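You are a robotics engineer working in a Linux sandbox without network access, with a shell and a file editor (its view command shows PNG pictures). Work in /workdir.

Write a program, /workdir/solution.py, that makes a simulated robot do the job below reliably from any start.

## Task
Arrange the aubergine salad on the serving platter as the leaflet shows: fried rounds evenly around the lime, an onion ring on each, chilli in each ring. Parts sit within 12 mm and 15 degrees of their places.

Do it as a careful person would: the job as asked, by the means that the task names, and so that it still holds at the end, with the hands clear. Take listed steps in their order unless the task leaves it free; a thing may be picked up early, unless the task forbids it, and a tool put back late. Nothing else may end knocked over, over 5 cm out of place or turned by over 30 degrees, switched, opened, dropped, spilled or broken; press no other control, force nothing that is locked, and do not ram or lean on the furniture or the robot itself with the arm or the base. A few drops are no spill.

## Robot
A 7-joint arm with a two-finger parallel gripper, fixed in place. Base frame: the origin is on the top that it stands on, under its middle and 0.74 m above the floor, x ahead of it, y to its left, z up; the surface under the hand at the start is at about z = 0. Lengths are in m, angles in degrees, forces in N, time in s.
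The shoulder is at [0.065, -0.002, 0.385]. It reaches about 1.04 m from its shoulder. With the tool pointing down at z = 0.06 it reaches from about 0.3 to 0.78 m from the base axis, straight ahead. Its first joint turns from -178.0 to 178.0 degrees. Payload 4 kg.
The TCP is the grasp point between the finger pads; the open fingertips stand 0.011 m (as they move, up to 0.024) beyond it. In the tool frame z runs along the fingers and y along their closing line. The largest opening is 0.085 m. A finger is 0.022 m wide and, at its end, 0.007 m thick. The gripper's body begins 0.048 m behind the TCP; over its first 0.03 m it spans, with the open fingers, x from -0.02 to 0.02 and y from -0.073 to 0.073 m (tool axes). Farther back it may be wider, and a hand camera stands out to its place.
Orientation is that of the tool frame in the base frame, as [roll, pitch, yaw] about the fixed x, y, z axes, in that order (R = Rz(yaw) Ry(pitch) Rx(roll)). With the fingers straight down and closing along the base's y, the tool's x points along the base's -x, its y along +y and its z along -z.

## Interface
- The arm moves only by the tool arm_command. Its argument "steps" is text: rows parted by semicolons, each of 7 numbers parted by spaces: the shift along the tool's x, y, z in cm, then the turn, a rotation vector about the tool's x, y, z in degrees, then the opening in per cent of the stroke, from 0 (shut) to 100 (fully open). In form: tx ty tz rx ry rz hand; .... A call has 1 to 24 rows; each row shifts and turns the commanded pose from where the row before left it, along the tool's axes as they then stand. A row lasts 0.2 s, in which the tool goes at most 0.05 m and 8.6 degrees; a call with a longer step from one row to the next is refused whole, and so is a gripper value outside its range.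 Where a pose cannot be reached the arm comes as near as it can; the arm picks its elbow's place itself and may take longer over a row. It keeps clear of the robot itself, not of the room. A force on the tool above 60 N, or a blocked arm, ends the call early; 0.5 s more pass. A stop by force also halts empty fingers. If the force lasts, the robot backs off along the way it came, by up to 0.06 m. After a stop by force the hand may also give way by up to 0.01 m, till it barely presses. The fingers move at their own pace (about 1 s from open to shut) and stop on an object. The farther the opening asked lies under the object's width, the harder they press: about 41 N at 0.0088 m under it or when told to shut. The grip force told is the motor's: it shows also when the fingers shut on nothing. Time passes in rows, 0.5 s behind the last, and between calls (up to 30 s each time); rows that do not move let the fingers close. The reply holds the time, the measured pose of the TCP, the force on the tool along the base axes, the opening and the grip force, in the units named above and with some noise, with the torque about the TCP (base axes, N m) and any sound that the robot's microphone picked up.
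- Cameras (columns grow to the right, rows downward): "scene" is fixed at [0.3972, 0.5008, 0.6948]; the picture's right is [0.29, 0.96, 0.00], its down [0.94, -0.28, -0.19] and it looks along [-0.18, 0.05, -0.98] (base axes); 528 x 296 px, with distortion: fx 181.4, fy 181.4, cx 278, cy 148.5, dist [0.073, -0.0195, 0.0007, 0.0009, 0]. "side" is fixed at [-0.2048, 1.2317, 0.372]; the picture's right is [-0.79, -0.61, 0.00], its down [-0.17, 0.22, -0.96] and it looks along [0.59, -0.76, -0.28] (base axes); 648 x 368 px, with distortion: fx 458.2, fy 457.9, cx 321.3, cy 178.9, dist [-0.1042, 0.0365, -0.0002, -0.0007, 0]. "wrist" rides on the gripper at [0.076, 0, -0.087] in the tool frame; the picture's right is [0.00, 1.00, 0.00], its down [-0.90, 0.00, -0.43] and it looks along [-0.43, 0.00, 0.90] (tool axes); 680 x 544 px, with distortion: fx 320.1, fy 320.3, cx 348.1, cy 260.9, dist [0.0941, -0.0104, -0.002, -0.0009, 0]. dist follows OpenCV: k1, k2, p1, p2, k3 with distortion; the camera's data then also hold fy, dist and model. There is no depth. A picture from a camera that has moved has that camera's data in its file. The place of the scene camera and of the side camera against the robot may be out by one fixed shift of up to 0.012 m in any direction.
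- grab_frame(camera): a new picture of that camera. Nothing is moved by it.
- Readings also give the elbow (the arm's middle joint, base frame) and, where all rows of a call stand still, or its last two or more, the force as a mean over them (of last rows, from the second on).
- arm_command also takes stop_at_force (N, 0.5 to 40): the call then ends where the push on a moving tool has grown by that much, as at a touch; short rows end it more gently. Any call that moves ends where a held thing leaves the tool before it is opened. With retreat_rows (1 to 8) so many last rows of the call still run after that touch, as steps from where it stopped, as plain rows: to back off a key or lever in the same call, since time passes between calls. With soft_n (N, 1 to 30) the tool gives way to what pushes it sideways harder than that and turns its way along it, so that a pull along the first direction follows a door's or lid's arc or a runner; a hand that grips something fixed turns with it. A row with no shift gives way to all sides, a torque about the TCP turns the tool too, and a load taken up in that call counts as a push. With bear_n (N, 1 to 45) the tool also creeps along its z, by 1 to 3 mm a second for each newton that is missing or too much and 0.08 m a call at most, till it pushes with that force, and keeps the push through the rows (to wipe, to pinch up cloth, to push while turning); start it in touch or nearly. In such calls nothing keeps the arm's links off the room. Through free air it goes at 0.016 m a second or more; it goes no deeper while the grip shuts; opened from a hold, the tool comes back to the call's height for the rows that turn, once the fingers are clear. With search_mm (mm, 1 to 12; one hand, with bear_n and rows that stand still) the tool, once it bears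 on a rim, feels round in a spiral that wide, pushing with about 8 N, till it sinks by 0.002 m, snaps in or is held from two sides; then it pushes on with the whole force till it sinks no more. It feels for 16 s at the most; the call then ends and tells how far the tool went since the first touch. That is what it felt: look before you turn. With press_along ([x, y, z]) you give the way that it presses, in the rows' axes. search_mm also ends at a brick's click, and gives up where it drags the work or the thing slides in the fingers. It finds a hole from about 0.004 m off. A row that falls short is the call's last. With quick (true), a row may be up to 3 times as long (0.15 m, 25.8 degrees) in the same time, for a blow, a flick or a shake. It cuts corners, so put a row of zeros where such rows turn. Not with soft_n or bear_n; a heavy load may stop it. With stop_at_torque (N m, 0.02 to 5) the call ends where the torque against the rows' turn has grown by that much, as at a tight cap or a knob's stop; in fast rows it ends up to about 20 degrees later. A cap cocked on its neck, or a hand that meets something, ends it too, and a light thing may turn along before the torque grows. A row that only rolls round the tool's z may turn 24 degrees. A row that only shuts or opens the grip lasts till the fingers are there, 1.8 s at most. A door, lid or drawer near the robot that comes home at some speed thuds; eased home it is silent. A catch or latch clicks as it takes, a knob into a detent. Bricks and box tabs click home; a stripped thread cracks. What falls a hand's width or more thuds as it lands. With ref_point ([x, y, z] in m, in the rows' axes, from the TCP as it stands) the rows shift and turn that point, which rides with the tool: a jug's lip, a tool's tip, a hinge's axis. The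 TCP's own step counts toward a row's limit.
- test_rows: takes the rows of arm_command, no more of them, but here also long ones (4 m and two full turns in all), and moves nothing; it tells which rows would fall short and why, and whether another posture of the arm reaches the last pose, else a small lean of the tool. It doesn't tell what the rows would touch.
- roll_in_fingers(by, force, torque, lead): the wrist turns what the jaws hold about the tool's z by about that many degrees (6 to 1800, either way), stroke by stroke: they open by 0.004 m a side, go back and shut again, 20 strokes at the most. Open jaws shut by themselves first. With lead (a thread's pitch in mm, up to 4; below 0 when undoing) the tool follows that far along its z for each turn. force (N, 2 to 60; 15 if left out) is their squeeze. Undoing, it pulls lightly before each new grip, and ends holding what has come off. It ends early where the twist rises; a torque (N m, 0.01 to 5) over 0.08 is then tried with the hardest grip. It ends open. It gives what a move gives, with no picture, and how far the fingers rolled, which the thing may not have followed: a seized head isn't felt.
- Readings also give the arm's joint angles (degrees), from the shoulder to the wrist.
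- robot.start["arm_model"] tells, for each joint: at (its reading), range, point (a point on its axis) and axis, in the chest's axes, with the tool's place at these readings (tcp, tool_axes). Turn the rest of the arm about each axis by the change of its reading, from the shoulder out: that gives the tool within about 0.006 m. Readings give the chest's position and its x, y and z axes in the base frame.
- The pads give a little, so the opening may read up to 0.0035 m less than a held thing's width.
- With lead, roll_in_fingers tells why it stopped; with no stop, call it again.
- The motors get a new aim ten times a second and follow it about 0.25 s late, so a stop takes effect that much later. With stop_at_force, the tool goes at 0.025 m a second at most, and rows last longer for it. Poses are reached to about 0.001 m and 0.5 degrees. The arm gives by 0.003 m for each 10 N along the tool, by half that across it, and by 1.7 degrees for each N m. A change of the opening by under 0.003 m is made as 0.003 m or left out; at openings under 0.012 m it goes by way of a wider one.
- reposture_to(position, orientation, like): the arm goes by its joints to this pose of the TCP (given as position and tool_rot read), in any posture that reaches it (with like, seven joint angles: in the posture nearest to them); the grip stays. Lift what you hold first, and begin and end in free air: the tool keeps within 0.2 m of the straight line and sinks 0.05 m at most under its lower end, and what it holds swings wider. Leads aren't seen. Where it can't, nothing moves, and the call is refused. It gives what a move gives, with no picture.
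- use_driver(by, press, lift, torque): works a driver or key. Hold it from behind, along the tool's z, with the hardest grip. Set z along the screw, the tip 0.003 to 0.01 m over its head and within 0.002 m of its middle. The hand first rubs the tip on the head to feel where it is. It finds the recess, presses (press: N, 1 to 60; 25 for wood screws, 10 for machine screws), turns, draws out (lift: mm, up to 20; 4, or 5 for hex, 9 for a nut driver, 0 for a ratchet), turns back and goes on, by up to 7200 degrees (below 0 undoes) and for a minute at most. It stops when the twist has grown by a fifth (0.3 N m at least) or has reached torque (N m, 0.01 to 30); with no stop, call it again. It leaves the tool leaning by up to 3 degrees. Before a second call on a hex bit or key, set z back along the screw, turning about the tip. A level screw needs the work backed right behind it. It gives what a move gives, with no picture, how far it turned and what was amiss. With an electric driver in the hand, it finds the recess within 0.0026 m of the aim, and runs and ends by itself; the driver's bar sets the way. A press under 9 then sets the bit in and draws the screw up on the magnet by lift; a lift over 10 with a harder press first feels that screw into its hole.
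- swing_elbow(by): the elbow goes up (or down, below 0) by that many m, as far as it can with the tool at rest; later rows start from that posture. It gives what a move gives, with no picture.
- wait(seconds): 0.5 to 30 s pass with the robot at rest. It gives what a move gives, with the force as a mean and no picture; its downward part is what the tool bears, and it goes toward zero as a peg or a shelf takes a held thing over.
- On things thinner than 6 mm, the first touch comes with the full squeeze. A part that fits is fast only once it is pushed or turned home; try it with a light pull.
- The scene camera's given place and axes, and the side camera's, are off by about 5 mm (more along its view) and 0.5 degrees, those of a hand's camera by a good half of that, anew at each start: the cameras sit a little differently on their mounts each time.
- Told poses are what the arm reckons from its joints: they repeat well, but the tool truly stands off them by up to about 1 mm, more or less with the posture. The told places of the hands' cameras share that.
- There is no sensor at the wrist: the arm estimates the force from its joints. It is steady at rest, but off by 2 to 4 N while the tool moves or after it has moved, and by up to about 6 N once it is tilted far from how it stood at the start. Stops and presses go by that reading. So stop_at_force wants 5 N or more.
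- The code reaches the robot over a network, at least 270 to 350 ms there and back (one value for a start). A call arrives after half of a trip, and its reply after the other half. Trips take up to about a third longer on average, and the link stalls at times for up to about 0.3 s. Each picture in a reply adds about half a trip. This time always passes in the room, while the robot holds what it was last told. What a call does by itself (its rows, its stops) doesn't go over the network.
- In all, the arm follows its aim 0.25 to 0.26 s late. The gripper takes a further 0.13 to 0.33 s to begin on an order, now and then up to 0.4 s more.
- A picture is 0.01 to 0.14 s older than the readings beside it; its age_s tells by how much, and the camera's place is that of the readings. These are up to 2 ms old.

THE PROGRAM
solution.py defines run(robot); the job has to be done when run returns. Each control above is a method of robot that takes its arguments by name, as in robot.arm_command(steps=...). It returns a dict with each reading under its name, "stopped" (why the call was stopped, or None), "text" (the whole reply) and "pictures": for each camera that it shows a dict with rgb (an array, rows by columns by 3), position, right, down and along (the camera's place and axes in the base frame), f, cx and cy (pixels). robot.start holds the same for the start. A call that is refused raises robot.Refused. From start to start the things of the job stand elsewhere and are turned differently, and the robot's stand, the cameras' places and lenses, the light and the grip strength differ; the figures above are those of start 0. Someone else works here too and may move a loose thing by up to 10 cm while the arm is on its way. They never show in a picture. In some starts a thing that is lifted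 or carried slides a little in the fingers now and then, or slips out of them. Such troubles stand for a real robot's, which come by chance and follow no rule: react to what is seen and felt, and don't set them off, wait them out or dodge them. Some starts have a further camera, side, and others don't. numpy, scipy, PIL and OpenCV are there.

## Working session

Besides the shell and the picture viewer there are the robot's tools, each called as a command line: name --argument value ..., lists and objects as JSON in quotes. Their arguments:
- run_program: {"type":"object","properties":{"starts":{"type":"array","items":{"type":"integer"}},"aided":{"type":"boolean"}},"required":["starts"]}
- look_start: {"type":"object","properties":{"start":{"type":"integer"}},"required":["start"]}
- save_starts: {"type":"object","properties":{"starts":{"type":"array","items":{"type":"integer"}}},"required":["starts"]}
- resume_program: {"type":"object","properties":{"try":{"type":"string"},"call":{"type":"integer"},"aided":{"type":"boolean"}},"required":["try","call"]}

Start 0 reads:
time_s: 0.0
position: [0.224, 0.395, 0.3437]
tool_rot: [179.9, 0.0, -179.9]
contact_force: [0.0, 0.0, 0.0]
wrist_torque: [0.0, 0.0, 0.0]
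grip_width: 0.0853
finger_force: 0.0
joint angles: [63.4, 19.7, -5.3, 94.5, 1.9, 65.8, 111.0]
elbow: [0.1281, 0.1239, 0.7809]
chest position: [-0.0001, -0.0, 0.3849]
chest axes: [[1.0, 0.0, 0.0], [0.0, 1.0, 0.0], [0.0, 0.0, 1.0]]
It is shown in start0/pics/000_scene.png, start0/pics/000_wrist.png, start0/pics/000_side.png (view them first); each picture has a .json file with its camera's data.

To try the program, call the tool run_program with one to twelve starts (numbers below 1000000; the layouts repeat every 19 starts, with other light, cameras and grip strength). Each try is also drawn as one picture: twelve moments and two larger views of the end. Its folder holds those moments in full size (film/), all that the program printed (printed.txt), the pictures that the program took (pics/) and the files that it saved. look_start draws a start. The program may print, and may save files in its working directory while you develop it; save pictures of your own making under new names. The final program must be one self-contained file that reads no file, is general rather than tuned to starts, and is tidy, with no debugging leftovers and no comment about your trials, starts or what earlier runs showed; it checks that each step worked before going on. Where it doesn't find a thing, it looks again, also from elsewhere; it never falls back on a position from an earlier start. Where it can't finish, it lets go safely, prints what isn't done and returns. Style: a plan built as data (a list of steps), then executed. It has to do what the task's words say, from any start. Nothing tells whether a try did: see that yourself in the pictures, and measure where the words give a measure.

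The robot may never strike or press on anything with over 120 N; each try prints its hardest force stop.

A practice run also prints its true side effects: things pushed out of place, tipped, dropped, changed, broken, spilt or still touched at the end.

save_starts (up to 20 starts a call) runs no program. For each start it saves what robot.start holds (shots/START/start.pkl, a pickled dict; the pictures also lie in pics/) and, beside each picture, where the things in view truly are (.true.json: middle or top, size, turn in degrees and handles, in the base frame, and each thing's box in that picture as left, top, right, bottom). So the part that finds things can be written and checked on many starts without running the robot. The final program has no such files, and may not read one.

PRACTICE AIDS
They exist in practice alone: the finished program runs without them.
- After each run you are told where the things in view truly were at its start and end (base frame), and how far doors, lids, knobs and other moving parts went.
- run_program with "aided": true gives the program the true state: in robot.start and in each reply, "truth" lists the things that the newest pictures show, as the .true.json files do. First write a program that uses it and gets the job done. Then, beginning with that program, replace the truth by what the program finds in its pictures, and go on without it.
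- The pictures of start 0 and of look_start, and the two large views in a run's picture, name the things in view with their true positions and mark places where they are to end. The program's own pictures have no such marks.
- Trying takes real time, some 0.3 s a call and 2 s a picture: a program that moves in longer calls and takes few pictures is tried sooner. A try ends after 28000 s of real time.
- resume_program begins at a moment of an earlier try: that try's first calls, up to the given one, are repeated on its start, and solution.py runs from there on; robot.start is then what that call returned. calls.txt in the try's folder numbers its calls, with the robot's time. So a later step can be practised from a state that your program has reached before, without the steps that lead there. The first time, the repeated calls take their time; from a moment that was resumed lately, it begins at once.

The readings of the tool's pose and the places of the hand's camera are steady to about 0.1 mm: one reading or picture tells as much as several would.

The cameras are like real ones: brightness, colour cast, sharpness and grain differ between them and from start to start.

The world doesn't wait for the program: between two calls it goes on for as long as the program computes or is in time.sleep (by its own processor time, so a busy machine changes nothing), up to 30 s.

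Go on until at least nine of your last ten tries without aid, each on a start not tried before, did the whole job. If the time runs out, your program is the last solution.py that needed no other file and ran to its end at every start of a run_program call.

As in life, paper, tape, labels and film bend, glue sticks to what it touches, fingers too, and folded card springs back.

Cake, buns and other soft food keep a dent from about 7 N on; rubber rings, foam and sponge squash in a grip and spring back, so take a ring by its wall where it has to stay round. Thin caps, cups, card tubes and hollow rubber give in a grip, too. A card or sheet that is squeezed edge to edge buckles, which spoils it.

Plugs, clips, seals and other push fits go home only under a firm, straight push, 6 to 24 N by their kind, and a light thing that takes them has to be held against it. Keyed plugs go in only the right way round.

```bash
cd /workdir; ls -laR . | head -50; cat start0/pics/*.json; nproc; python3 -V
```

```text
.:
total 16
drwxr-xr-x  4 agent agent 4096 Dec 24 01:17 .
drwxr-xr-x 22 root  root  4096 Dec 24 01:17 ..
drwxr-xr-x  2 agent agent 4096 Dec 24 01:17 pics
drwxr-xr-x  3 agent agent 4096 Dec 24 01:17 start0

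./pics:
total 8
drwxr-xr-x 2 agent agent 4096 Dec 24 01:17 .
drwxr-xr-x 4 agent agent 4096 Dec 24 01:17 ..

./start0:
total 12
drwxr-xr-x 3 agent agent 4096 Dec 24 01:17 .
drwxr-xr-x 4 agent agent 4096 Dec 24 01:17 ..
drwxr-xr-x 2 agent agent 4096 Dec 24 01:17 pics

./start0/pics:
total 1252
drwxr-xr-x 2 agent agent   4096 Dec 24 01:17 .
drwxr-xr-x 3 agent agent   4096 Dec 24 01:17 ..
-rw-r--r-- 1 agent agent    274 Jan  1  1970 000_scene.json
-rw-r--r-- 1 agent agent 234784 Jan  1  1970 000_scene.png
-rw-r--r-- 1 agent agent    279 Jan  1  1970 000_side.json
-rw-r--r-- 1 agent agent 402154 Jan  1  1970 000_side.png
-rw-r--r-- 1 agent agent    274 Jan  1  1970 000_wrist.json
-rw-r--r-- 1 agent agent 614708 Jan  1  1970 000_wrist.png
{"position": [0.3972, 0.5008, 0.6948], "right": [0.2879, 0.9577, 0.0], "down": [0.9402, -0.2827, -0.1898], "along": [-0.1818, 0.0546, -0.9818], "f": 181.4, "cx": 278.0, "cy": 148.5, "fy": 181.4, "dist": [0.073, -0.0195, 0.0007, 0.0009, 0], "model": "radial", "age_s": 0.032}{"position": [-0.2048, 1.2317, 0.372], "right": [-0.7914, -0.6113, 0.0], "down": [-0.1729, 0.2238, -0.9592], "along": [0.5864, -0.7591, -0.2828], "f": 458.2, "cx": 321.3, "cy": 178.9, "fy": 457.9, "dist": [-0.1042, 0.0365, -0.0002, -0.0007, 0], "model": "radial", "age_s": 0.049}{"position": [0.1472, 0.3952, 0.4306], "right": [-0.0028, 1.0, 0.0026], "down": [0.9025, 0.0015, 0.4307], "along": [0.4307, 0.0036, -0.9025], "f": 320.1, "cx": 348.1, "cy": 260.9, "fy": 320.3, "dist": [0.0941, -0.0104, -0.002, -0.0009, 0], "model": "radial", "age_s": 0.019}2
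Python 3.13.15
```

View /workdir/start0/pics/000_scene.png

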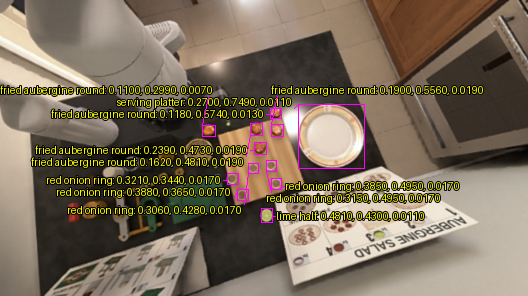

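View /workdir/start0/pics/000_wrist.png

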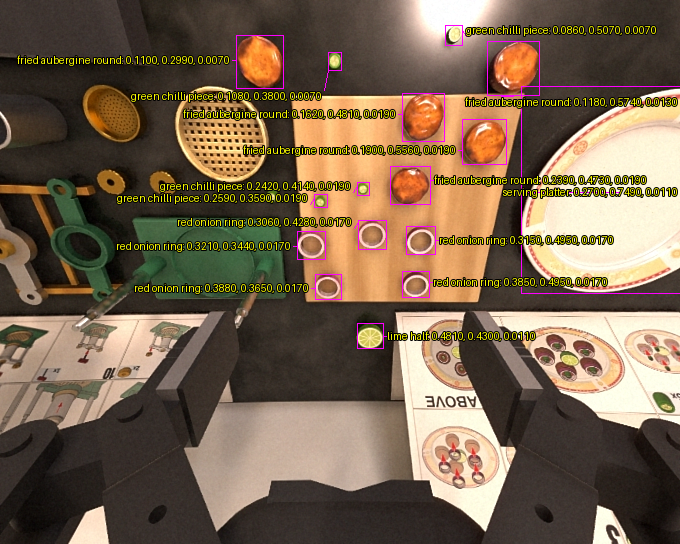

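View /workdir/start0/pics/000_side.png

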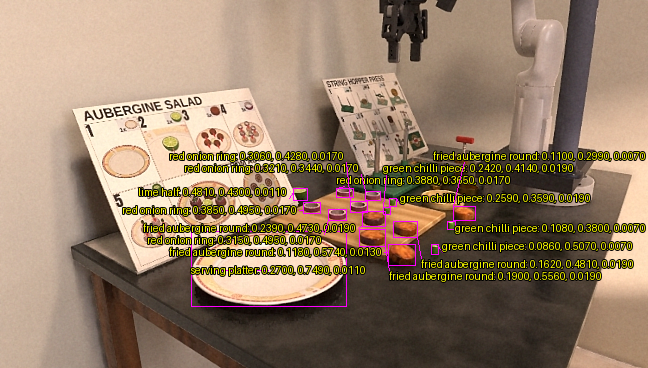

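save_starts --starts '[0,1,2,3,4,5,6,7,8,9,10,11,12,13,14,15,16,17,18]'

```text
shots/0: start.pkl, pics/000_scene.true.json, pics/000_wrist.true.json, pics/000_side.true.json
shots/1: start.pkl, pics/000_scene.true.json, pics/000_wrist.true.json, pics/000_side.true.json
shots/2: start.pkl, pics/000_scene.true.json, pics/000_wrist.true.json, pics/000_side.true.json
shots/3: start.pkl, pics/000_scene.true.json, pics/000_wrist.true.json, pics/000_side.true.json
shots/4: start.pkl, pics/000_scene.true.json, pics/000_wrist.true.json, pics/000_side.true.json
shots/5: start.pkl, pics/000_scene.true.json, pics/000_wrist.true.json, pics/000_side.true.json
shots/6: start.pkl, pics/000_scene.true.json, pics/000_wrist.true.json, pics/000_side.true.json
shots/7: start.pkl, pics/000_scene.true.json, pics/000_wrist.true.json, pics/000_side.true.json
shots/8: start.pkl, pics/000_scene.true.json, pics/000_wrist.true.json, pics/000_side.true.json
shots/9: start.pkl, pics/000_scene.true.json, pics/000_wrist.true.json, pics/000_side.true.json
shots/10: start.pkl, pics/000_scene.true.json, pics/000_wrist.true.json, pics/000_side.true.json
shots/11: start.pkl, pics/000_scene.true.json, pics/000_wrist.true.json, pics/000_side.true.json
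shots/12: start.pkl, pics/000_scene.true.json, pics/000_wrist.true.json, pics/000_side.true.json
shots/13: start.pkl, pics/000_scene.true.json, pics/000_wrist.true.json, pics/000_side.true.json
shots/14: start.pkl, pics/000_scene.true.json, pics/000_wrist.true.json, pics/000_side.true.json
shots/15: start.pkl, pics/000_scene.true.json, pics/000_wrist.true.json, pics/000_side.true.json
shots/16: start.pkl, pics/000_scene.true.json, pics/000_wrist.true.json, pics/000_side.true.json
shots/17: start.pkl, pics/000_scene.true.json, pics/000_wrist.true.json, pics/000_side.true.json
shots/18: start.pkl, pics/000_scene.true.json, pics/000_wrist.true.json, pics/000_side.true.json
```

```bash
cd /workdir; ls -R shots/0 shots/1; cat shots/0/pics/000_wrist.true.json; python3 -c "
import pickle
d=pickle.load(open('shots/0/start.pkl','rb'))
for k,v in d.items():
    if k!='pictures': print(k,v)
for k,v in d['pictures'].items(): print(k,{a:b for a,b in v.items() if a!='rgb'})
"; pip list 2>/dev/null; free -g
```

```text
shots/0:
pics
start.pkl

shots/0/pics:
000_scene.json
000_scene.png
000_scene.true.json
000_side.json
000_side.png
000_side.true.json
000_wrist.json
000_wrist.png
000_wrist.true.json

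shots/1:
pics
start.pkl

shots/1/pics:
000_scene.json
000_scene.png
000_scene.true.json
000_side.json
000_side.png
000_side.true.json
000_wrist.json
000_wrist.png
000_wrist.true.json
{"time_s": 0.0, "things": [{"name": "serving platter", "centre": [0.27, 0.749, 0.011], "size": [0.252, 0.252, 0.021], "yaw": -85.0, "tilt": 0, "foot_top_z": [0.0, 0.021], "box": [521, 86, 721, 293]}, {"name": "lime half", "centre": [0.481, 0.43, 0.011], "size": [0.042, 0.042, 0.021], "yaw": -180.0, "tilt": 0, "foot_top_z": [0.0, 0.021], "box": [357, 323, 383, 348]}, {"name": "fried aubergine round", "centre": [0.118, 0.574, 0.013], "size": [0.046, 0.046, 0.015], "yaw": -178.0, "tilt": 16, "foot_top_z": [0.0, 0.027], "box": [487, 41, 539, 95]}, {"name": "red onion ring", "centre": [0.388, 0.365, 0.017], "size": [0.038, 0.037, 0.01], "yaw": 69.0, "tilt": 0, "foot_top_z": [0.012, 0.022], "box": [315, 274, 341, 299]}, {"name": "green chilli piece", "centre": [0.086, 0.507, 0.007], "size": [0.014, 0.013, 0.013], "yaw": -174.0, "tilt": 0, "foot_top_z": [0.0, 0.013], "box": [445, 25, 462, 45]}, {"name": "fried aubergine round", "centre": [0.239, 0.473, 0.019], "size": [0.046, 0.046, 0.015], "yaw": 36.0, "tilt": 0, "foot_top_z": [0.012, 0.027], "box": [390, 166, 430, 204]}, {"name": "red onion ring", "centre": [0.315, 0.495, 0.017], "size": [0.038, 0.037, 0.01], "yaw": 0.0, "tilt": 0, "foot_top_z": [0.012, 0.022], "box": [406, 226, 435, 254]}, {"name": "green chilli piece", "centre": [0.259, 0.359, 0.019], "size": [0.014, 0.013, 0.013], "yaw": 126.0, "tilt": 0, "foot_top_z": [0.012, 0.025], "box": [314, 194, 327, 207]}, {"name": "fried aubergine round", "centre": [0.19, 0.556, 0.019], "size": [0.046, 0.046, 0.015], "yaw": -24.0, "tilt": 0, "foot_top_z": [0.012, 0.027], "box": [462, 119, 506, 164]},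 {"name": "red onion ring", "centre": [0.385, 0.495, 0.017], "size": [0.038, 0.037, 0.01], "yaw": 0.0, "tilt": 0, "foot_top_z": [0.012, 0.022], "box": [402, 271, 429, 297]}, {"name": "green chilli piece", "centre": [0.242, 0.414, 0.019], "size": [0.014, 0.013, 0.013], "yaw": -77.0, "tilt": 0, "foot_top_z": [0.012, 0.025], "box": [357, 182, 369, 195]}, {"name": "fried aubergine round", "centre": [0.162, 0.481, 0.019], "size": [0.046, 0.046, 0.015], "yaw": -71.0, "tilt": 0, "foot_top_z": [0.012, 0.027], "box": [402, 93, 444, 141]}, {"name": "red onion ring", "centre": [0.321, 0.344, 0.017], "size": [0.038, 0.037, 0.01], "yaw": 154.0, "tilt": 0, "foot_top_z": [0.012, 0.022], "box": [297, 231, 325, 259]}, {"name": "green chilli piece", "centre": [0.108, 0.38, 0.007], "size": [0.014, 0.013, 0.013], "yaw": -104.0, "tilt": 0, "foot_top_z": [0.0, 0.013], "box": [328, 52, 341, 70]}, {"name": "fried aubergine round", "centre": [0.11, 0.299, 0.007], "size": [0.046, 0.046, 0.015], "yaw": -178.0, "tilt": 0, "foot_top_z": [0.0, 0.015], "box": [236, 35, 283, 88]}, {"name": "red onion ring", "centre": [0.306, 0.428, 0.017], "size": [0.038, 0.037, 0.01], "yaw": 105.0, "tilt": 0, "foot_top_z": [0.012, 0.022], "box": [358, 220, 386, 249]}]}stopped None
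text time_s: 0.0
position: [0.224, 0.395, 0.3437]
tool_rot: [179.9, 0.0, -179.9]
contact_force: [0.0, 0.0, 0.0]
wrist_torque: [0.0, 0.0, 0.0]
grip_width: 0.0853
finger_force: 0.0
joint angles: [63.4, 19.7, -5.3, 94.5, 1.9, 65.8, 111.0]
elbow: [0.1281, 0.1239, 0.7809]
chest position: [-0.0001, -0.0, 0.3849]
chest axes: [[1.0, 0.0, 0.0], [0.0, 1.0, 0.0], [0.0, 0.0, 1.0]]
time_s 0.0
position [0.224, 0.395, 0.3437]
tool_rot [179.9, 0.0, -179.9]
contact_force [0.0, 0.0, 0.0]
wrist_torque [0.0, 0.0, 0.0]
grip_width 0.0853
finger_force 0.0
joint angles [63.4, 19.7, -5.3, 94.5, 1.9, 65.8, 111.0]
elbow [0.1281, 0.1239, 0.7809]
chest position [-0.0001, -0.0, 0.3849]
chest axes [[1.0, 0.0, 0.0], [0.0, 1.0, 0.0], [0.0, 0.0, 1.0]]
arm_model {'at': [63.35, 19.66, -5.31, 94.48, 1.91, 65.82, 111.01], 'range': [[-175.0, 175.0], [-126.0, 126.0], [-175.0, 175.0], [2.0, 145.0], [-175.0, 175.0], [-117.0, 117.0], [-175.0, 175.0]], 'point': [[0.06, 0.0, -0.1283], [0.0648, -0.0024, 0.0], [0.1022, 0.058, 0.1982], [0.1281, 0.1236, 0.3965], [0.1899, 0.3038, 0.3117], [0.2241, 0.3943, 0.2686], [0.224, 0.3947, 0.1011]], 'axis': [[0.0, 0.0, 1.0], [-0.8938, 0.4485, 0.0], [-0.1509, -0.3007, -0.9417], [-0.929, 0.3687, 0.0311], [-0.325, -0.8534, 0.4075], [-0.9344, 0.3562, 0.0006], [-0.0002, -0.0023, 1.0]], 'slides': [False, False, False, False, False, False, False], 'tcp': [0.224, 0.3951, -0.0409], 'tool_axes': [[-1.0, -0.0026, -0.0002], [-0.0026, 1.0, 0.0023], [0.0002, 0.0023, -1.0]]}
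scene {'position': array([0.3972, 0.5008, 0.6948]), 'right': array([0.2879, 0.9577, 0.    ]), 'down': array([ 0.9402, -0.2827, -0.1898]), 'along': array([-0.1818,  0.0546, -0.9818]), 'f': 181.4, 'cx': 278.0, 'cy': 148.5, 'fy': 181.4, 'dist': array([ 0.073 , -0.0195,  0.0007,  0.0009,  0.    ]), 'model': 'radial', 'age_s': 0.032}
wrist {'position': array([0.1472, 0.3952, 0.4306]), 'right': array([-0.0028,  1.    ,  0.0026]), 'down': array([0.9025, 0.0015, 0.4307]), 'along': array([ 0.4307,  0.0036, -0.9025]), 'f': 320.1, 'cx': 348.1, 'cy': 260.9, 'fy': 320.3, 'dist': array([ 0.0941, -0.0104, -0.002 , -0.0009,  0.    ]), 'model': 'radial', 'age_s': 0.019}
side {'position': array([-0.2048,  1.2317,  0.372 ]), 'right': array([-0.7914, -0.6113,  0.    ]), 'down': array([-0.1729,  0.2238, -0.9592]), 'along': array([ 0.5864, -0.7591, -0.2828]), 'f': 458.2, 'cx': 321.3, 'cy': 178.9, 'fy': 457.9, 'dist': array([-0.1042,  0.0365, -0.0002, -0.0007,  0.    ]), 'model': 'radial', 'age_s': 0.049}
               total        used        free      shared  buff/cache   available
Mem:               3           0           3           0           0           3
Swap:              0           0           0
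```

```bash
cd /workdir; mkdir -p dev out; cat > dev/sum.py <<'E'
import pickle,json,glob,numpy as np,cv2
from collections import Counter
for s in range(19):
    d=pickle.load(open(f'shots/{s}/start.pkl','rb'))
    th={}
    for f in glob.glob(f'shots/{s}/pics/*.true.json'):
        for t in json.load(open(f))['things']:
            th[(t['name'],tuple(t['centre']))]=t
    print('==',s,d['position'],d['tool_rot'],d['joint angles'],d['chest position'],list(d['pictures']),dict(Counter(k[0] for k in th)))
    print('  scene',d['pictures']['scene']['position'],d['pictures']['scene']['f'],d['pictures']['wrist']['f'],d['pictures']['wrist']['rgb'].shape)
    for k in sorted(th):
        t=th[k]; print('    ',t['name'][:12],t['centre'],t['size'],t['yaw'],t['tilt'],t['foot_top_z'])
E
python3 dev/sum.py > out/sum.txt; grep -A1 == out/sum.txt; sed -n 1,60p out/sum.txt
python3 -c "
import cv2,numpy as np
for j,rng in enumerate([range(0,6),range(6,12),range(12,18)]):
    ims=[cv2.imread(f'shots/{s}/pics/000_wrist.png') for s in rng]
    cv2.imwrite(f'out/w{j}.png',np.vstack([np.hstack(ims[:3]),np.hstack(ims[3:])]))
ims=[cv2.resize(cv2.imread(f'shots/{s}/pics/000_scene.png'),(528,296)) for s in list(range(19))+[0]]
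cv2.imwrite('out/sc.png',np.vstack([np.hstack(ims[i:i+4]) for i in range(0,20,4)]))
"
```

```text
== 0 [0.224, 0.395, 0.3437] [179.9, 0.0, -179.9] [63.4, 19.7, -5.3, 94.5, 1.9, 65.8, 111.0] [-0.0001, -0.0, 0.3849] ['scene', 'wrist', 'side'] {'serving platter': 1, 'lime half': 1, 'fried aubergine round': 5, 'red onion ring': 5, 'green chilli piece': 4}
  scene [0.3972 0.5008 0.6948] 181.4 320.1 (544, 680, 3)
--
== 1 [0.2463, 0.4844, 0.2704] [-180.0, 0.0, -179.8] [65.1, 35.4, -6.3, 83.0, 4.1, 61.8, 108.1] [0.0001, -0.0001, 0.3847] ['scene', 'wrist', 'side'] {'serving platter': 1, 'lime half': 1, 'fried aubergine round': 5, 'red onion ring': 5, 'green chilli piece': 4}
  scene [0.0557 0.6442 0.5369] 200.0 320.1 (544, 680, 3)
--
== 2 [0.5567, 0.0418, 0.2609] [180.0, 0.1, -180.0] [-27.0, 46.9, -58.4, 87.2, 41.6, 69.5, 141.8] [-0.0, -0.0, 0.385] ['scene', 'wrist', 'side'] {'serving platter': 1, 'lime half': 1, 'fried aubergine round': 5, 'red onion ring': 5, 'green chilli piece': 4}
  scene [0.2242 0.6423 0.6973] 184.3 320.1 (544, 680, 3)
--
== 3 [0.4672, 0.3558, 0.3288] [-180.0, -0.1, 180.0] [38.5, 35.0, -4.6, 72.0, 2.7, 73.1, 137.0] [0.0, -0.0001, 0.3848] ['scene', 'wrist', 'side'] {'serving platter': 1, 'lime half': 1, 'fried aubergine round': 5, 'red onion ring': 5, 'green chilli piece': 4}
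  scene [0.0562 0.6405 0.5395] 184.0 320.1 (544, 680, 3)
--
== 4 [0.4089, 0.3967, 0.2804] [-180.0, 0.0, -179.9] [49.3, 35.6, 1.4, 80.3, -0.9, 64.1, 132.3] [-0.0, 0.0001, 0.3848] ['scene', 'wrist', 'side'] {'serving platter': 1, 'lime half': 1, 'fried aubergine round': 5, 'red onion ring': 5, 'green chilli piece': 4}
  scene [ 0.2254 -0.4869  0.7036] 184.0 320.1 (544, 680, 3)
--
== 5 [-0.0173, 0.4589, 0.3452] [-180.0, 0.1, -179.8] [95.7, 24.5, -5.6, 86.8, 2.5, 68.9, 78.5] [-0.0001, -0.0001, 0.3849] ['scene', 'wrist', 'side'] {'serving platter': 1, 'lime half': 1, 'fried aubergine round': 5, 'red onion ring': 5, 'green chilli piece': 4}
  scene [0.3942 0.4957 0.6963] 169.3 320.1 (544, 680, 3)
--
== 6 [0.3531, 0.4128, 0.3268] [-179.9, 0.0, 179.9] [55.1, 30.3, 1.0, 80.4, -0.5, 69.3, 125.9] [0.0001, -0.0001, 0.3847] ['scene', 'wrist', 'side'] {'serving platter': 1, 'lime half': 1, 'fried aubergine round': 5, 'red onion ring': 5, 'green chilli piece': 4}
  scene [0.0615 0.4976 0.5399] 198.0 320.1 (544, 680, 3)
--
== 7 [0.2114, 0.4094, 0.3275] [-180.0, 0.0, -180.0] [66.3, 21.7, -4.5, 94.6, 1.8, 63.7, 108.7] [-0.0001, 0.0001, 0.3848] ['scene', 'wrist', 'side'] {'serving platter': 1, 'lime half': 1, 'fried aubergine round': 5, 'red onion ring': 5, 'green chilli piece': 4}
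  scene [0.4031 0.6374 0.7014] 188.8 320.1 (544, 680, 3)
--
== 8 [0.5432, -0.0106, 0.3213] [179.9, 0.1, -179.8] [40.5, 49.4, 83.7, 87.8, -49.2, 86.7, -136.2] [0.0002, 0.0001, 0.3849] ['scene', 'wrist', 'side'] {'serving platter': 1, 'lime half': 1, 'fried aubergine round': 5, 'red onion ring': 5, 'green chilli piece': 4}
  scene [0.0624 0.5024 0.7009] 176.9 320.1 (544, 680, 3)
--
== 9 [0.5421, -0.0378, 0.2981] [-180.0, 0.0, 180.0] [23.4, 33.9, 45.3, 89.5, -25.5, 67.3, -153.0] [-0.0002, -0.0, 0.3848] ['scene', 'wrist', 'side'] {'serving platter': 1, 'lime half': 1, 'fried aubergine round': 5, 'red onion ring': 5, 'green chilli piece': 4}
  scene [0.4062 0.4947 0.6969] 190.2 320.1 (544, 680, 3)
--
== 10 [0.3665, 0.4013, 0.29] [180.0, 0.0, -179.9] [45.9, 32.8, -10.7, 84.3, 6.4, 63.5, 122.3] [-0.0001, -0.0, 0.3849] ['scene', 'wrist', 'side'] {'serving platter': 1, 'lime half': 1, 'fried aubergine round': 5, 'red onion ring': 5, 'green chilli piece': 4}
  scene [0.3986 0.6413 0.5373] 203.1 320.1 (544, 680, 3)
--
== 11 [0.2525, 0.4711, 0.2566] [-180.0, 0.0, -180.0] [64.2, 35.1, -5.5, 86.4, 3.7, 58.6, 109.4] [0.0001, 0.0001, 0.3849] ['scene', 'wrist', 'side'] {'serving platter': 1, 'lime half': 1, 'fried aubergine round': 5, 'red onion ring': 5, 'green chilli piece': 4}
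  scene [0.4011 0.6402 0.5381] 232.2 320.1 (544, 680, 3)
--
== 12 [0.2892, 0.4603, 0.3093] [180.0, 0.0, -180.0] [62.8, 32.2, -0.9, 80.6, 0.5, 67.1, 116.3] [0.0001, 0.0001, 0.3848] ['scene', 'wrist', 'side'] {'serving platter': 1, 'lime half': 1, 'fried aubergine round': 5, 'red onion ring': 5, 'green chilli piece': 4}
  scene [0.3959 0.4944 0.5362] 167.2 320.1 (544, 680, 3)
--
== 13 [0.4219, 0.1142, 0.2795] [-180.0, -0.1, 179.9] [-18.2, 26.4, -49.0, 108.6, 23.9, 55.9, 138.2] [0.0001, -0.0001, 0.3848] ['scene', 'wrist', 'side'] {'serving platter': 1, 'lime half': 1, 'fried aubergine round': 5, 'red onion ring': 5, 'green chilli piece': 4}
  scene [0.2294 0.6435 0.5394] 199.6 320.1 (544, 680, 3)
--
== 14 [0.4961, 0.2216, 0.3145] [-180.0, 0.0, -179.9] [7.3, 32.6, -31.8, 84.6, 17.9, 67.8, 138.2] [-0.0002, 0.0001, 0.3848] ['scene', 'wrist', 'side'] {'serving platter': 1, 'lime half': 1, 'fried aubergine round': 5, 'red onion ring': 5, 'green chilli piece': 4}
  scene [0.231  0.4975 0.5393] 221.6 320.1 (544, 680, 3)
--
== 15 [0.3542, 0.4119, 0.3356] [179.9, 0.0, 180.0] [59.3, 29.8, 8.2, 79.8, -4.3, 70.6, 129.2] [-0.0001, -0.0001, 0.3848] ['scene', 'wrist', 'side'] {'serving platter': 1, 'lime half': 1, 'fried aubergine round': 5, 'red onion ring': 5, 'green chilli piece': 4}
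  scene [0.063  0.6485 0.5416] 184.2 320.1 (544, 680, 3)
--
== 16 [0.3114, 0.3613, 0.2428] [180.0, 0.0, -179.9] [48.6, 28.9, -9.2, 101.5, 5.7, 50.0, 119.7] [0.0003, 0.0, 0.3848] ['scene', 'wrist', 'side'] {'serving platter': 1, 'lime half': 1, 'fried aubergine round': 5, 'red onion ring': 5, 'green chilli piece': 4}
  scene [0.4025 0.6422 0.5368] 218.6 320.1 (544, 680, 3)
--
== 17 [0.4609, 0.3142, 0.2592] [180.0, 0.0, 180.0] [29.2, 35.8, -14.3, 85.8, 9.7, 59.6, 134.1] [0.0001, -0.0001, 0.3848] ['scene', 'wrist', 'side'] {'serving platter': 1, 'lime half': 1, 'fried aubergine round': 5, 'red onion ring': 5, 'green chilli piece': 4}
  scene [0.0594 0.4948 0.5389] 231.6 320.1 (544, 680, 3)
--
== 18 [0.2118, 0.4084, 0.3298] [-180.0, 0.0, -179.9] [64.6, 21.6, -6.7, 94.4, 2.7, 64.1, 108.1] [-0.0, -0.0, 0.3848] ['scene', 'wrist', 'side'] {'serving platter': 1, 'lime half': 1, 'fried aubergine round': 5, 'red onion ring': 5, 'green chilli piece': 4}
  scene [0.3995 0.4961 0.695 ] 195.6 320.1 (544, 680, 3)
== 0 [0.224, 0.395, 0.3437] [179.9, 0.0, -179.9] [63.4, 19.7, -5.3, 94.5, 1.9, 65.8, 111.0] [-0.0001, -0.0, 0.3849] ['scene', 'wrist', 'side'] {'serving platter': 1, 'lime half': 1, 'fried aubergine round': 5, 'red onion ring': 5, 'green chilli piece': 4}
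  scene [0.3972 0.5008 0.6948] 181.4 320.1 (544, 680, 3)
     fried auberg [0.11, 0.299, 0.007] [0.046, 0.046, 0.015] -178.0 0 [0.0, 0.015]
     fried auberg [0.118, 0.574, 0.013] [0.046, 0.046, 0.015] -178.0 16 [0.0, 0.027]
     fried auberg [0.162, 0.481, 0.019] [0.046, 0.046, 0.015] -71.0 0 [0.012, 0.027]
     fried auberg [0.19, 0.556, 0.019] [0.046, 0.046, 0.015] -24.0 0 [0.012, 0.027]
     fried auberg [0.239, 0.473, 0.019] [0.046, 0.046, 0.015] 36.0 0 [0.012, 0.027]
     green chilli [0.086, 0.507, 0.007] [0.014, 0.013, 0.013] -174.0 0 [0.0, 0.013]
     green chilli [0.108, 0.38, 0.007] [0.014, 0.013, 0.013] -104.0 0 [0.0, 0.013]
     green chilli [0.242, 0.414, 0.019] [0.014, 0.013, 0.013] -77.0 0 [0.012, 0.025]
     green chilli [0.259, 0.359, 0.019] [0.014, 0.013, 0.013] 126.0 0 [0.012, 0.025]
     lime half [0.481, 0.43, 0.011] [0.042, 0.042, 0.021] -180.0 0 [0.0, 0.021]
     red onion ri [0.306, 0.428, 0.017] [0.038, 0.037, 0.01] 105.0 0 [0.012, 0.022]
     red onion ri [0.315, 0.495, 0.017] [0.038, 0.037, 0.01] 0.0 0 [0.012, 0.022]
     red onion ri [0.321, 0.344, 0.017] [0.038, 0.037, 0.01] 154.0 0 [0.012, 0.022]
     red onion ri [0.385, 0.495, 0.017] [0.038, 0.037, 0.01] 0.0 0 [0.012, 0.022]
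     red onion ri [0.388, 0.365, 0.017] [0.038, 0.037, 0.01] 69.0 0 [0.012, 0.022]
     serving plat [0.27, 0.749, 0.011] [0.252, 0.252, 0.021] -85.0 0 [0.0, 0.021]
== 1 [0.2463, 0.4844, 0.2704] [-180.0, 0.0, -179.8] [65.1, 35.4, -6.3, 83.0, 4.1, 61.8, 108.1] [0.0001, -0.0001, 0.3847] ['scene', 'wrist', 'side'] {'serving platter': 1, 'lime half': 1, 'fried aubergine round': 5, 'red onion ring': 5, 'green chilli piece': 4}
  scene [0.0557 0.6442 0.5369] 200.0 320.1 (544, 680, 3)
     fried auberg [0.135, 0.544, 0.007] [0.046, 0.046, 0.015] 107.0 0 [0.0, 0.015]
     fried auberg [0.181, 0.627, 0.016] [0.046, 0.046, 0.015] -63.0 24 [-0.004, 0.036]
     fried auberg [0.303, 0.389, 0.019] [0.046, 0.046, 0.015] 176.0 0 [0.012, 0.027]
     fried auberg [0.36, 0.617, 0.019] [0.046, 0.046, 0.015] 66.0 0 [0.012, 0.027]
     fried auberg [0.449, 0.616, 0.019] [0.046, 0.046, 0.015] -134.0 0 [0.012, 0.027]
     green chilli [0.046, 0.512, 0.007] [0.014, 0.013, 0.013] 8.0 0 [0.0, 0.013]
     green chilli [0.077, 0.491, 0.007] [0.014, 0.013, 0.013] 7.0 0 [0.0, 0.013]
     green chilli [0.145, 0.384, 0.007] [0.014, 0.013, 0.013] 125.0 0 [0.0, 0.013]
     green chilli [0.42, 0.513, 0.019] [0.014, 0.013, 0.013] -143.0 0 [0.012, 0.025]
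     lime half [0.406, 0.405, 0.023] [0.042, 0.042, 0.021] 98.0 0 [0.012, 0.033]
     red onion ri [0.12, 0.319, 0.005] [0.038, 0.037, 0.01] 44.0 0 [0.0, 0.01]
     red onion ri [0.209, 0.412, 0.017] [0.038, 0.037, 0.01] 95.0 0 [0.012, 0.022]
     red onion ri [0.256, 0.59, 0.017] [0.038, 0.037, 0.01] -162.0 0 [0.012, 0.022]
     red onion ri [0.309, 0.476, 0.017] [0.038, 0.037, 0.01] 162.0 0 [0.012, 0.022]
     red onion ri [0.564, 0.455, 0.005] [0.038, 0.037, 0.01] 15.0 0 [0.0, 0.01]
     serving plat [0.34, 0.8, 0.011] [0.252, 0.252, 0.021] -90.0 0 [0.0, 0.021]
== 2 [0.5567, 0.0418, 0.2609] [180.0, 0.1, -180.0] [-27.0, 46.9, -58.4, 87.2, 41.6, 69.5, 141.8] [-0.0, -0.0, 0.385] ['scene', 'wrist', 'side'] {'serving platter': 1, 'lime half': 1, 'fried aubergine round': 5, 'red onion ring': 5, 'green chilli piece': 4}
  scene [0.2242 0.6423 0.6973] 184.3 320.1 (544, 680, 3)
     fried auberg [0.509, 0.262, 0.019] [0.046, 0.046, 0.015] -121.0 0 [0.012, 0.027]
     fried auberg [0.512, 0.357, 0.007] [0.046, 0.046, 0.015] -122.0 0 [0.0, 0.015]
     fried auberg [0.556, 0.309, 0.019] [0.046, 0.046, 0.015] -45.0 0 [0.012, 0.027]
     fried auberg [0.588, 0.152, 0.019] [0.046, 0.046, 0.015] 141.0 0 [0.012, 0.027]
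     fried auberg [0.685, 0.19, 0.019] [0.046, 0.046, 0.015] -159.0 0 [0.012, 0.027]
     green chilli [0.518, 0.147, 0.019] [0.014, 0.013, 0.013] 21.0 0 [0.012, 0.025]
     green chilli [0.539, 0.083, 0.019] [0.014, 0.013, 0.013] -62.0 0 [0.012, 0.025]
     green chilli [0.595, 0.276, 0.019] [0.014, 0.013, 0.013] -34.0 0 [0.012, 0.025]
     green chilli [0.665, 0.03, 0.007] [0.014, 0.013, 0.013] 8.0 180 [0.0, 0.013]
     lime half [0.622, -0.042, 0.011] [0.042, 0.042, 0.021] -64.0 0 [0.0, 0.021]
     red onion ri [0.403, 0.115, 0.012] [0.038, 0.037, 0.01] 174.0 23 [-0.003, 0.027]
     red onion ri [0.419, 0.293, 0.005] [0.038, 0.037, 0.01] -123.0 0 [0.0, 0.01]
     red onion ri [0.462, 0.197, 0.017] [0.038, 0.037, 0.01] 118.0 0 [0.012, 0.022]
     red onion ri [0.563, 0.217, 0.017] [0.038, 0.037, 0.01] 29.0 0 [0.012, 0.022]
     red onion ri [0.712, -0.02, 0.005] [0.038, 0.037, 0.01] -121.0 0 [0.0, 0.01]
     serving plat [0.761, 0.368, 0.011] [0.252, 0.252, 0.021] -135.0 0 [0.0, 0.021]
== 3 [0.4672, 0.3558, 0.3288] [-180.0, -0.1, 180.0] [38.5, 35.0, -4.6, 72.0, 2.7, 73.1, 137.0] [0.0, -0.0001, 0.3848] ['scene', 'wrist', 'side'] {'serving platter': 1, 'lime half': 1, 'fried aubergine round': 5, 'red onion ring': 5, 'green chilli piece': 4}
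  scene [0.0562 0.6405 0.5395] 184.0 320.1 (544, 680, 3)
     fried auberg [0.329, 0.111, 0.009] [0.046, 0.046, 0.015] 46.0 5 [-0.001, 0.02]
     fried auberg [0.361, 0.171, 0.007] [0.046, 0.046, 0.015] -46.0 0 [0.0, 0.015]
     fried auberg [0.418, 0.235, 0.007] [0.046, 0.046, 0.015] -63.0 0 [0.0, 0.015]
     fried auberg [0.509, 0.191, 0.019] [0.046, 0.046, 0.015] -121.0 0 [0.012, 0.027]
```

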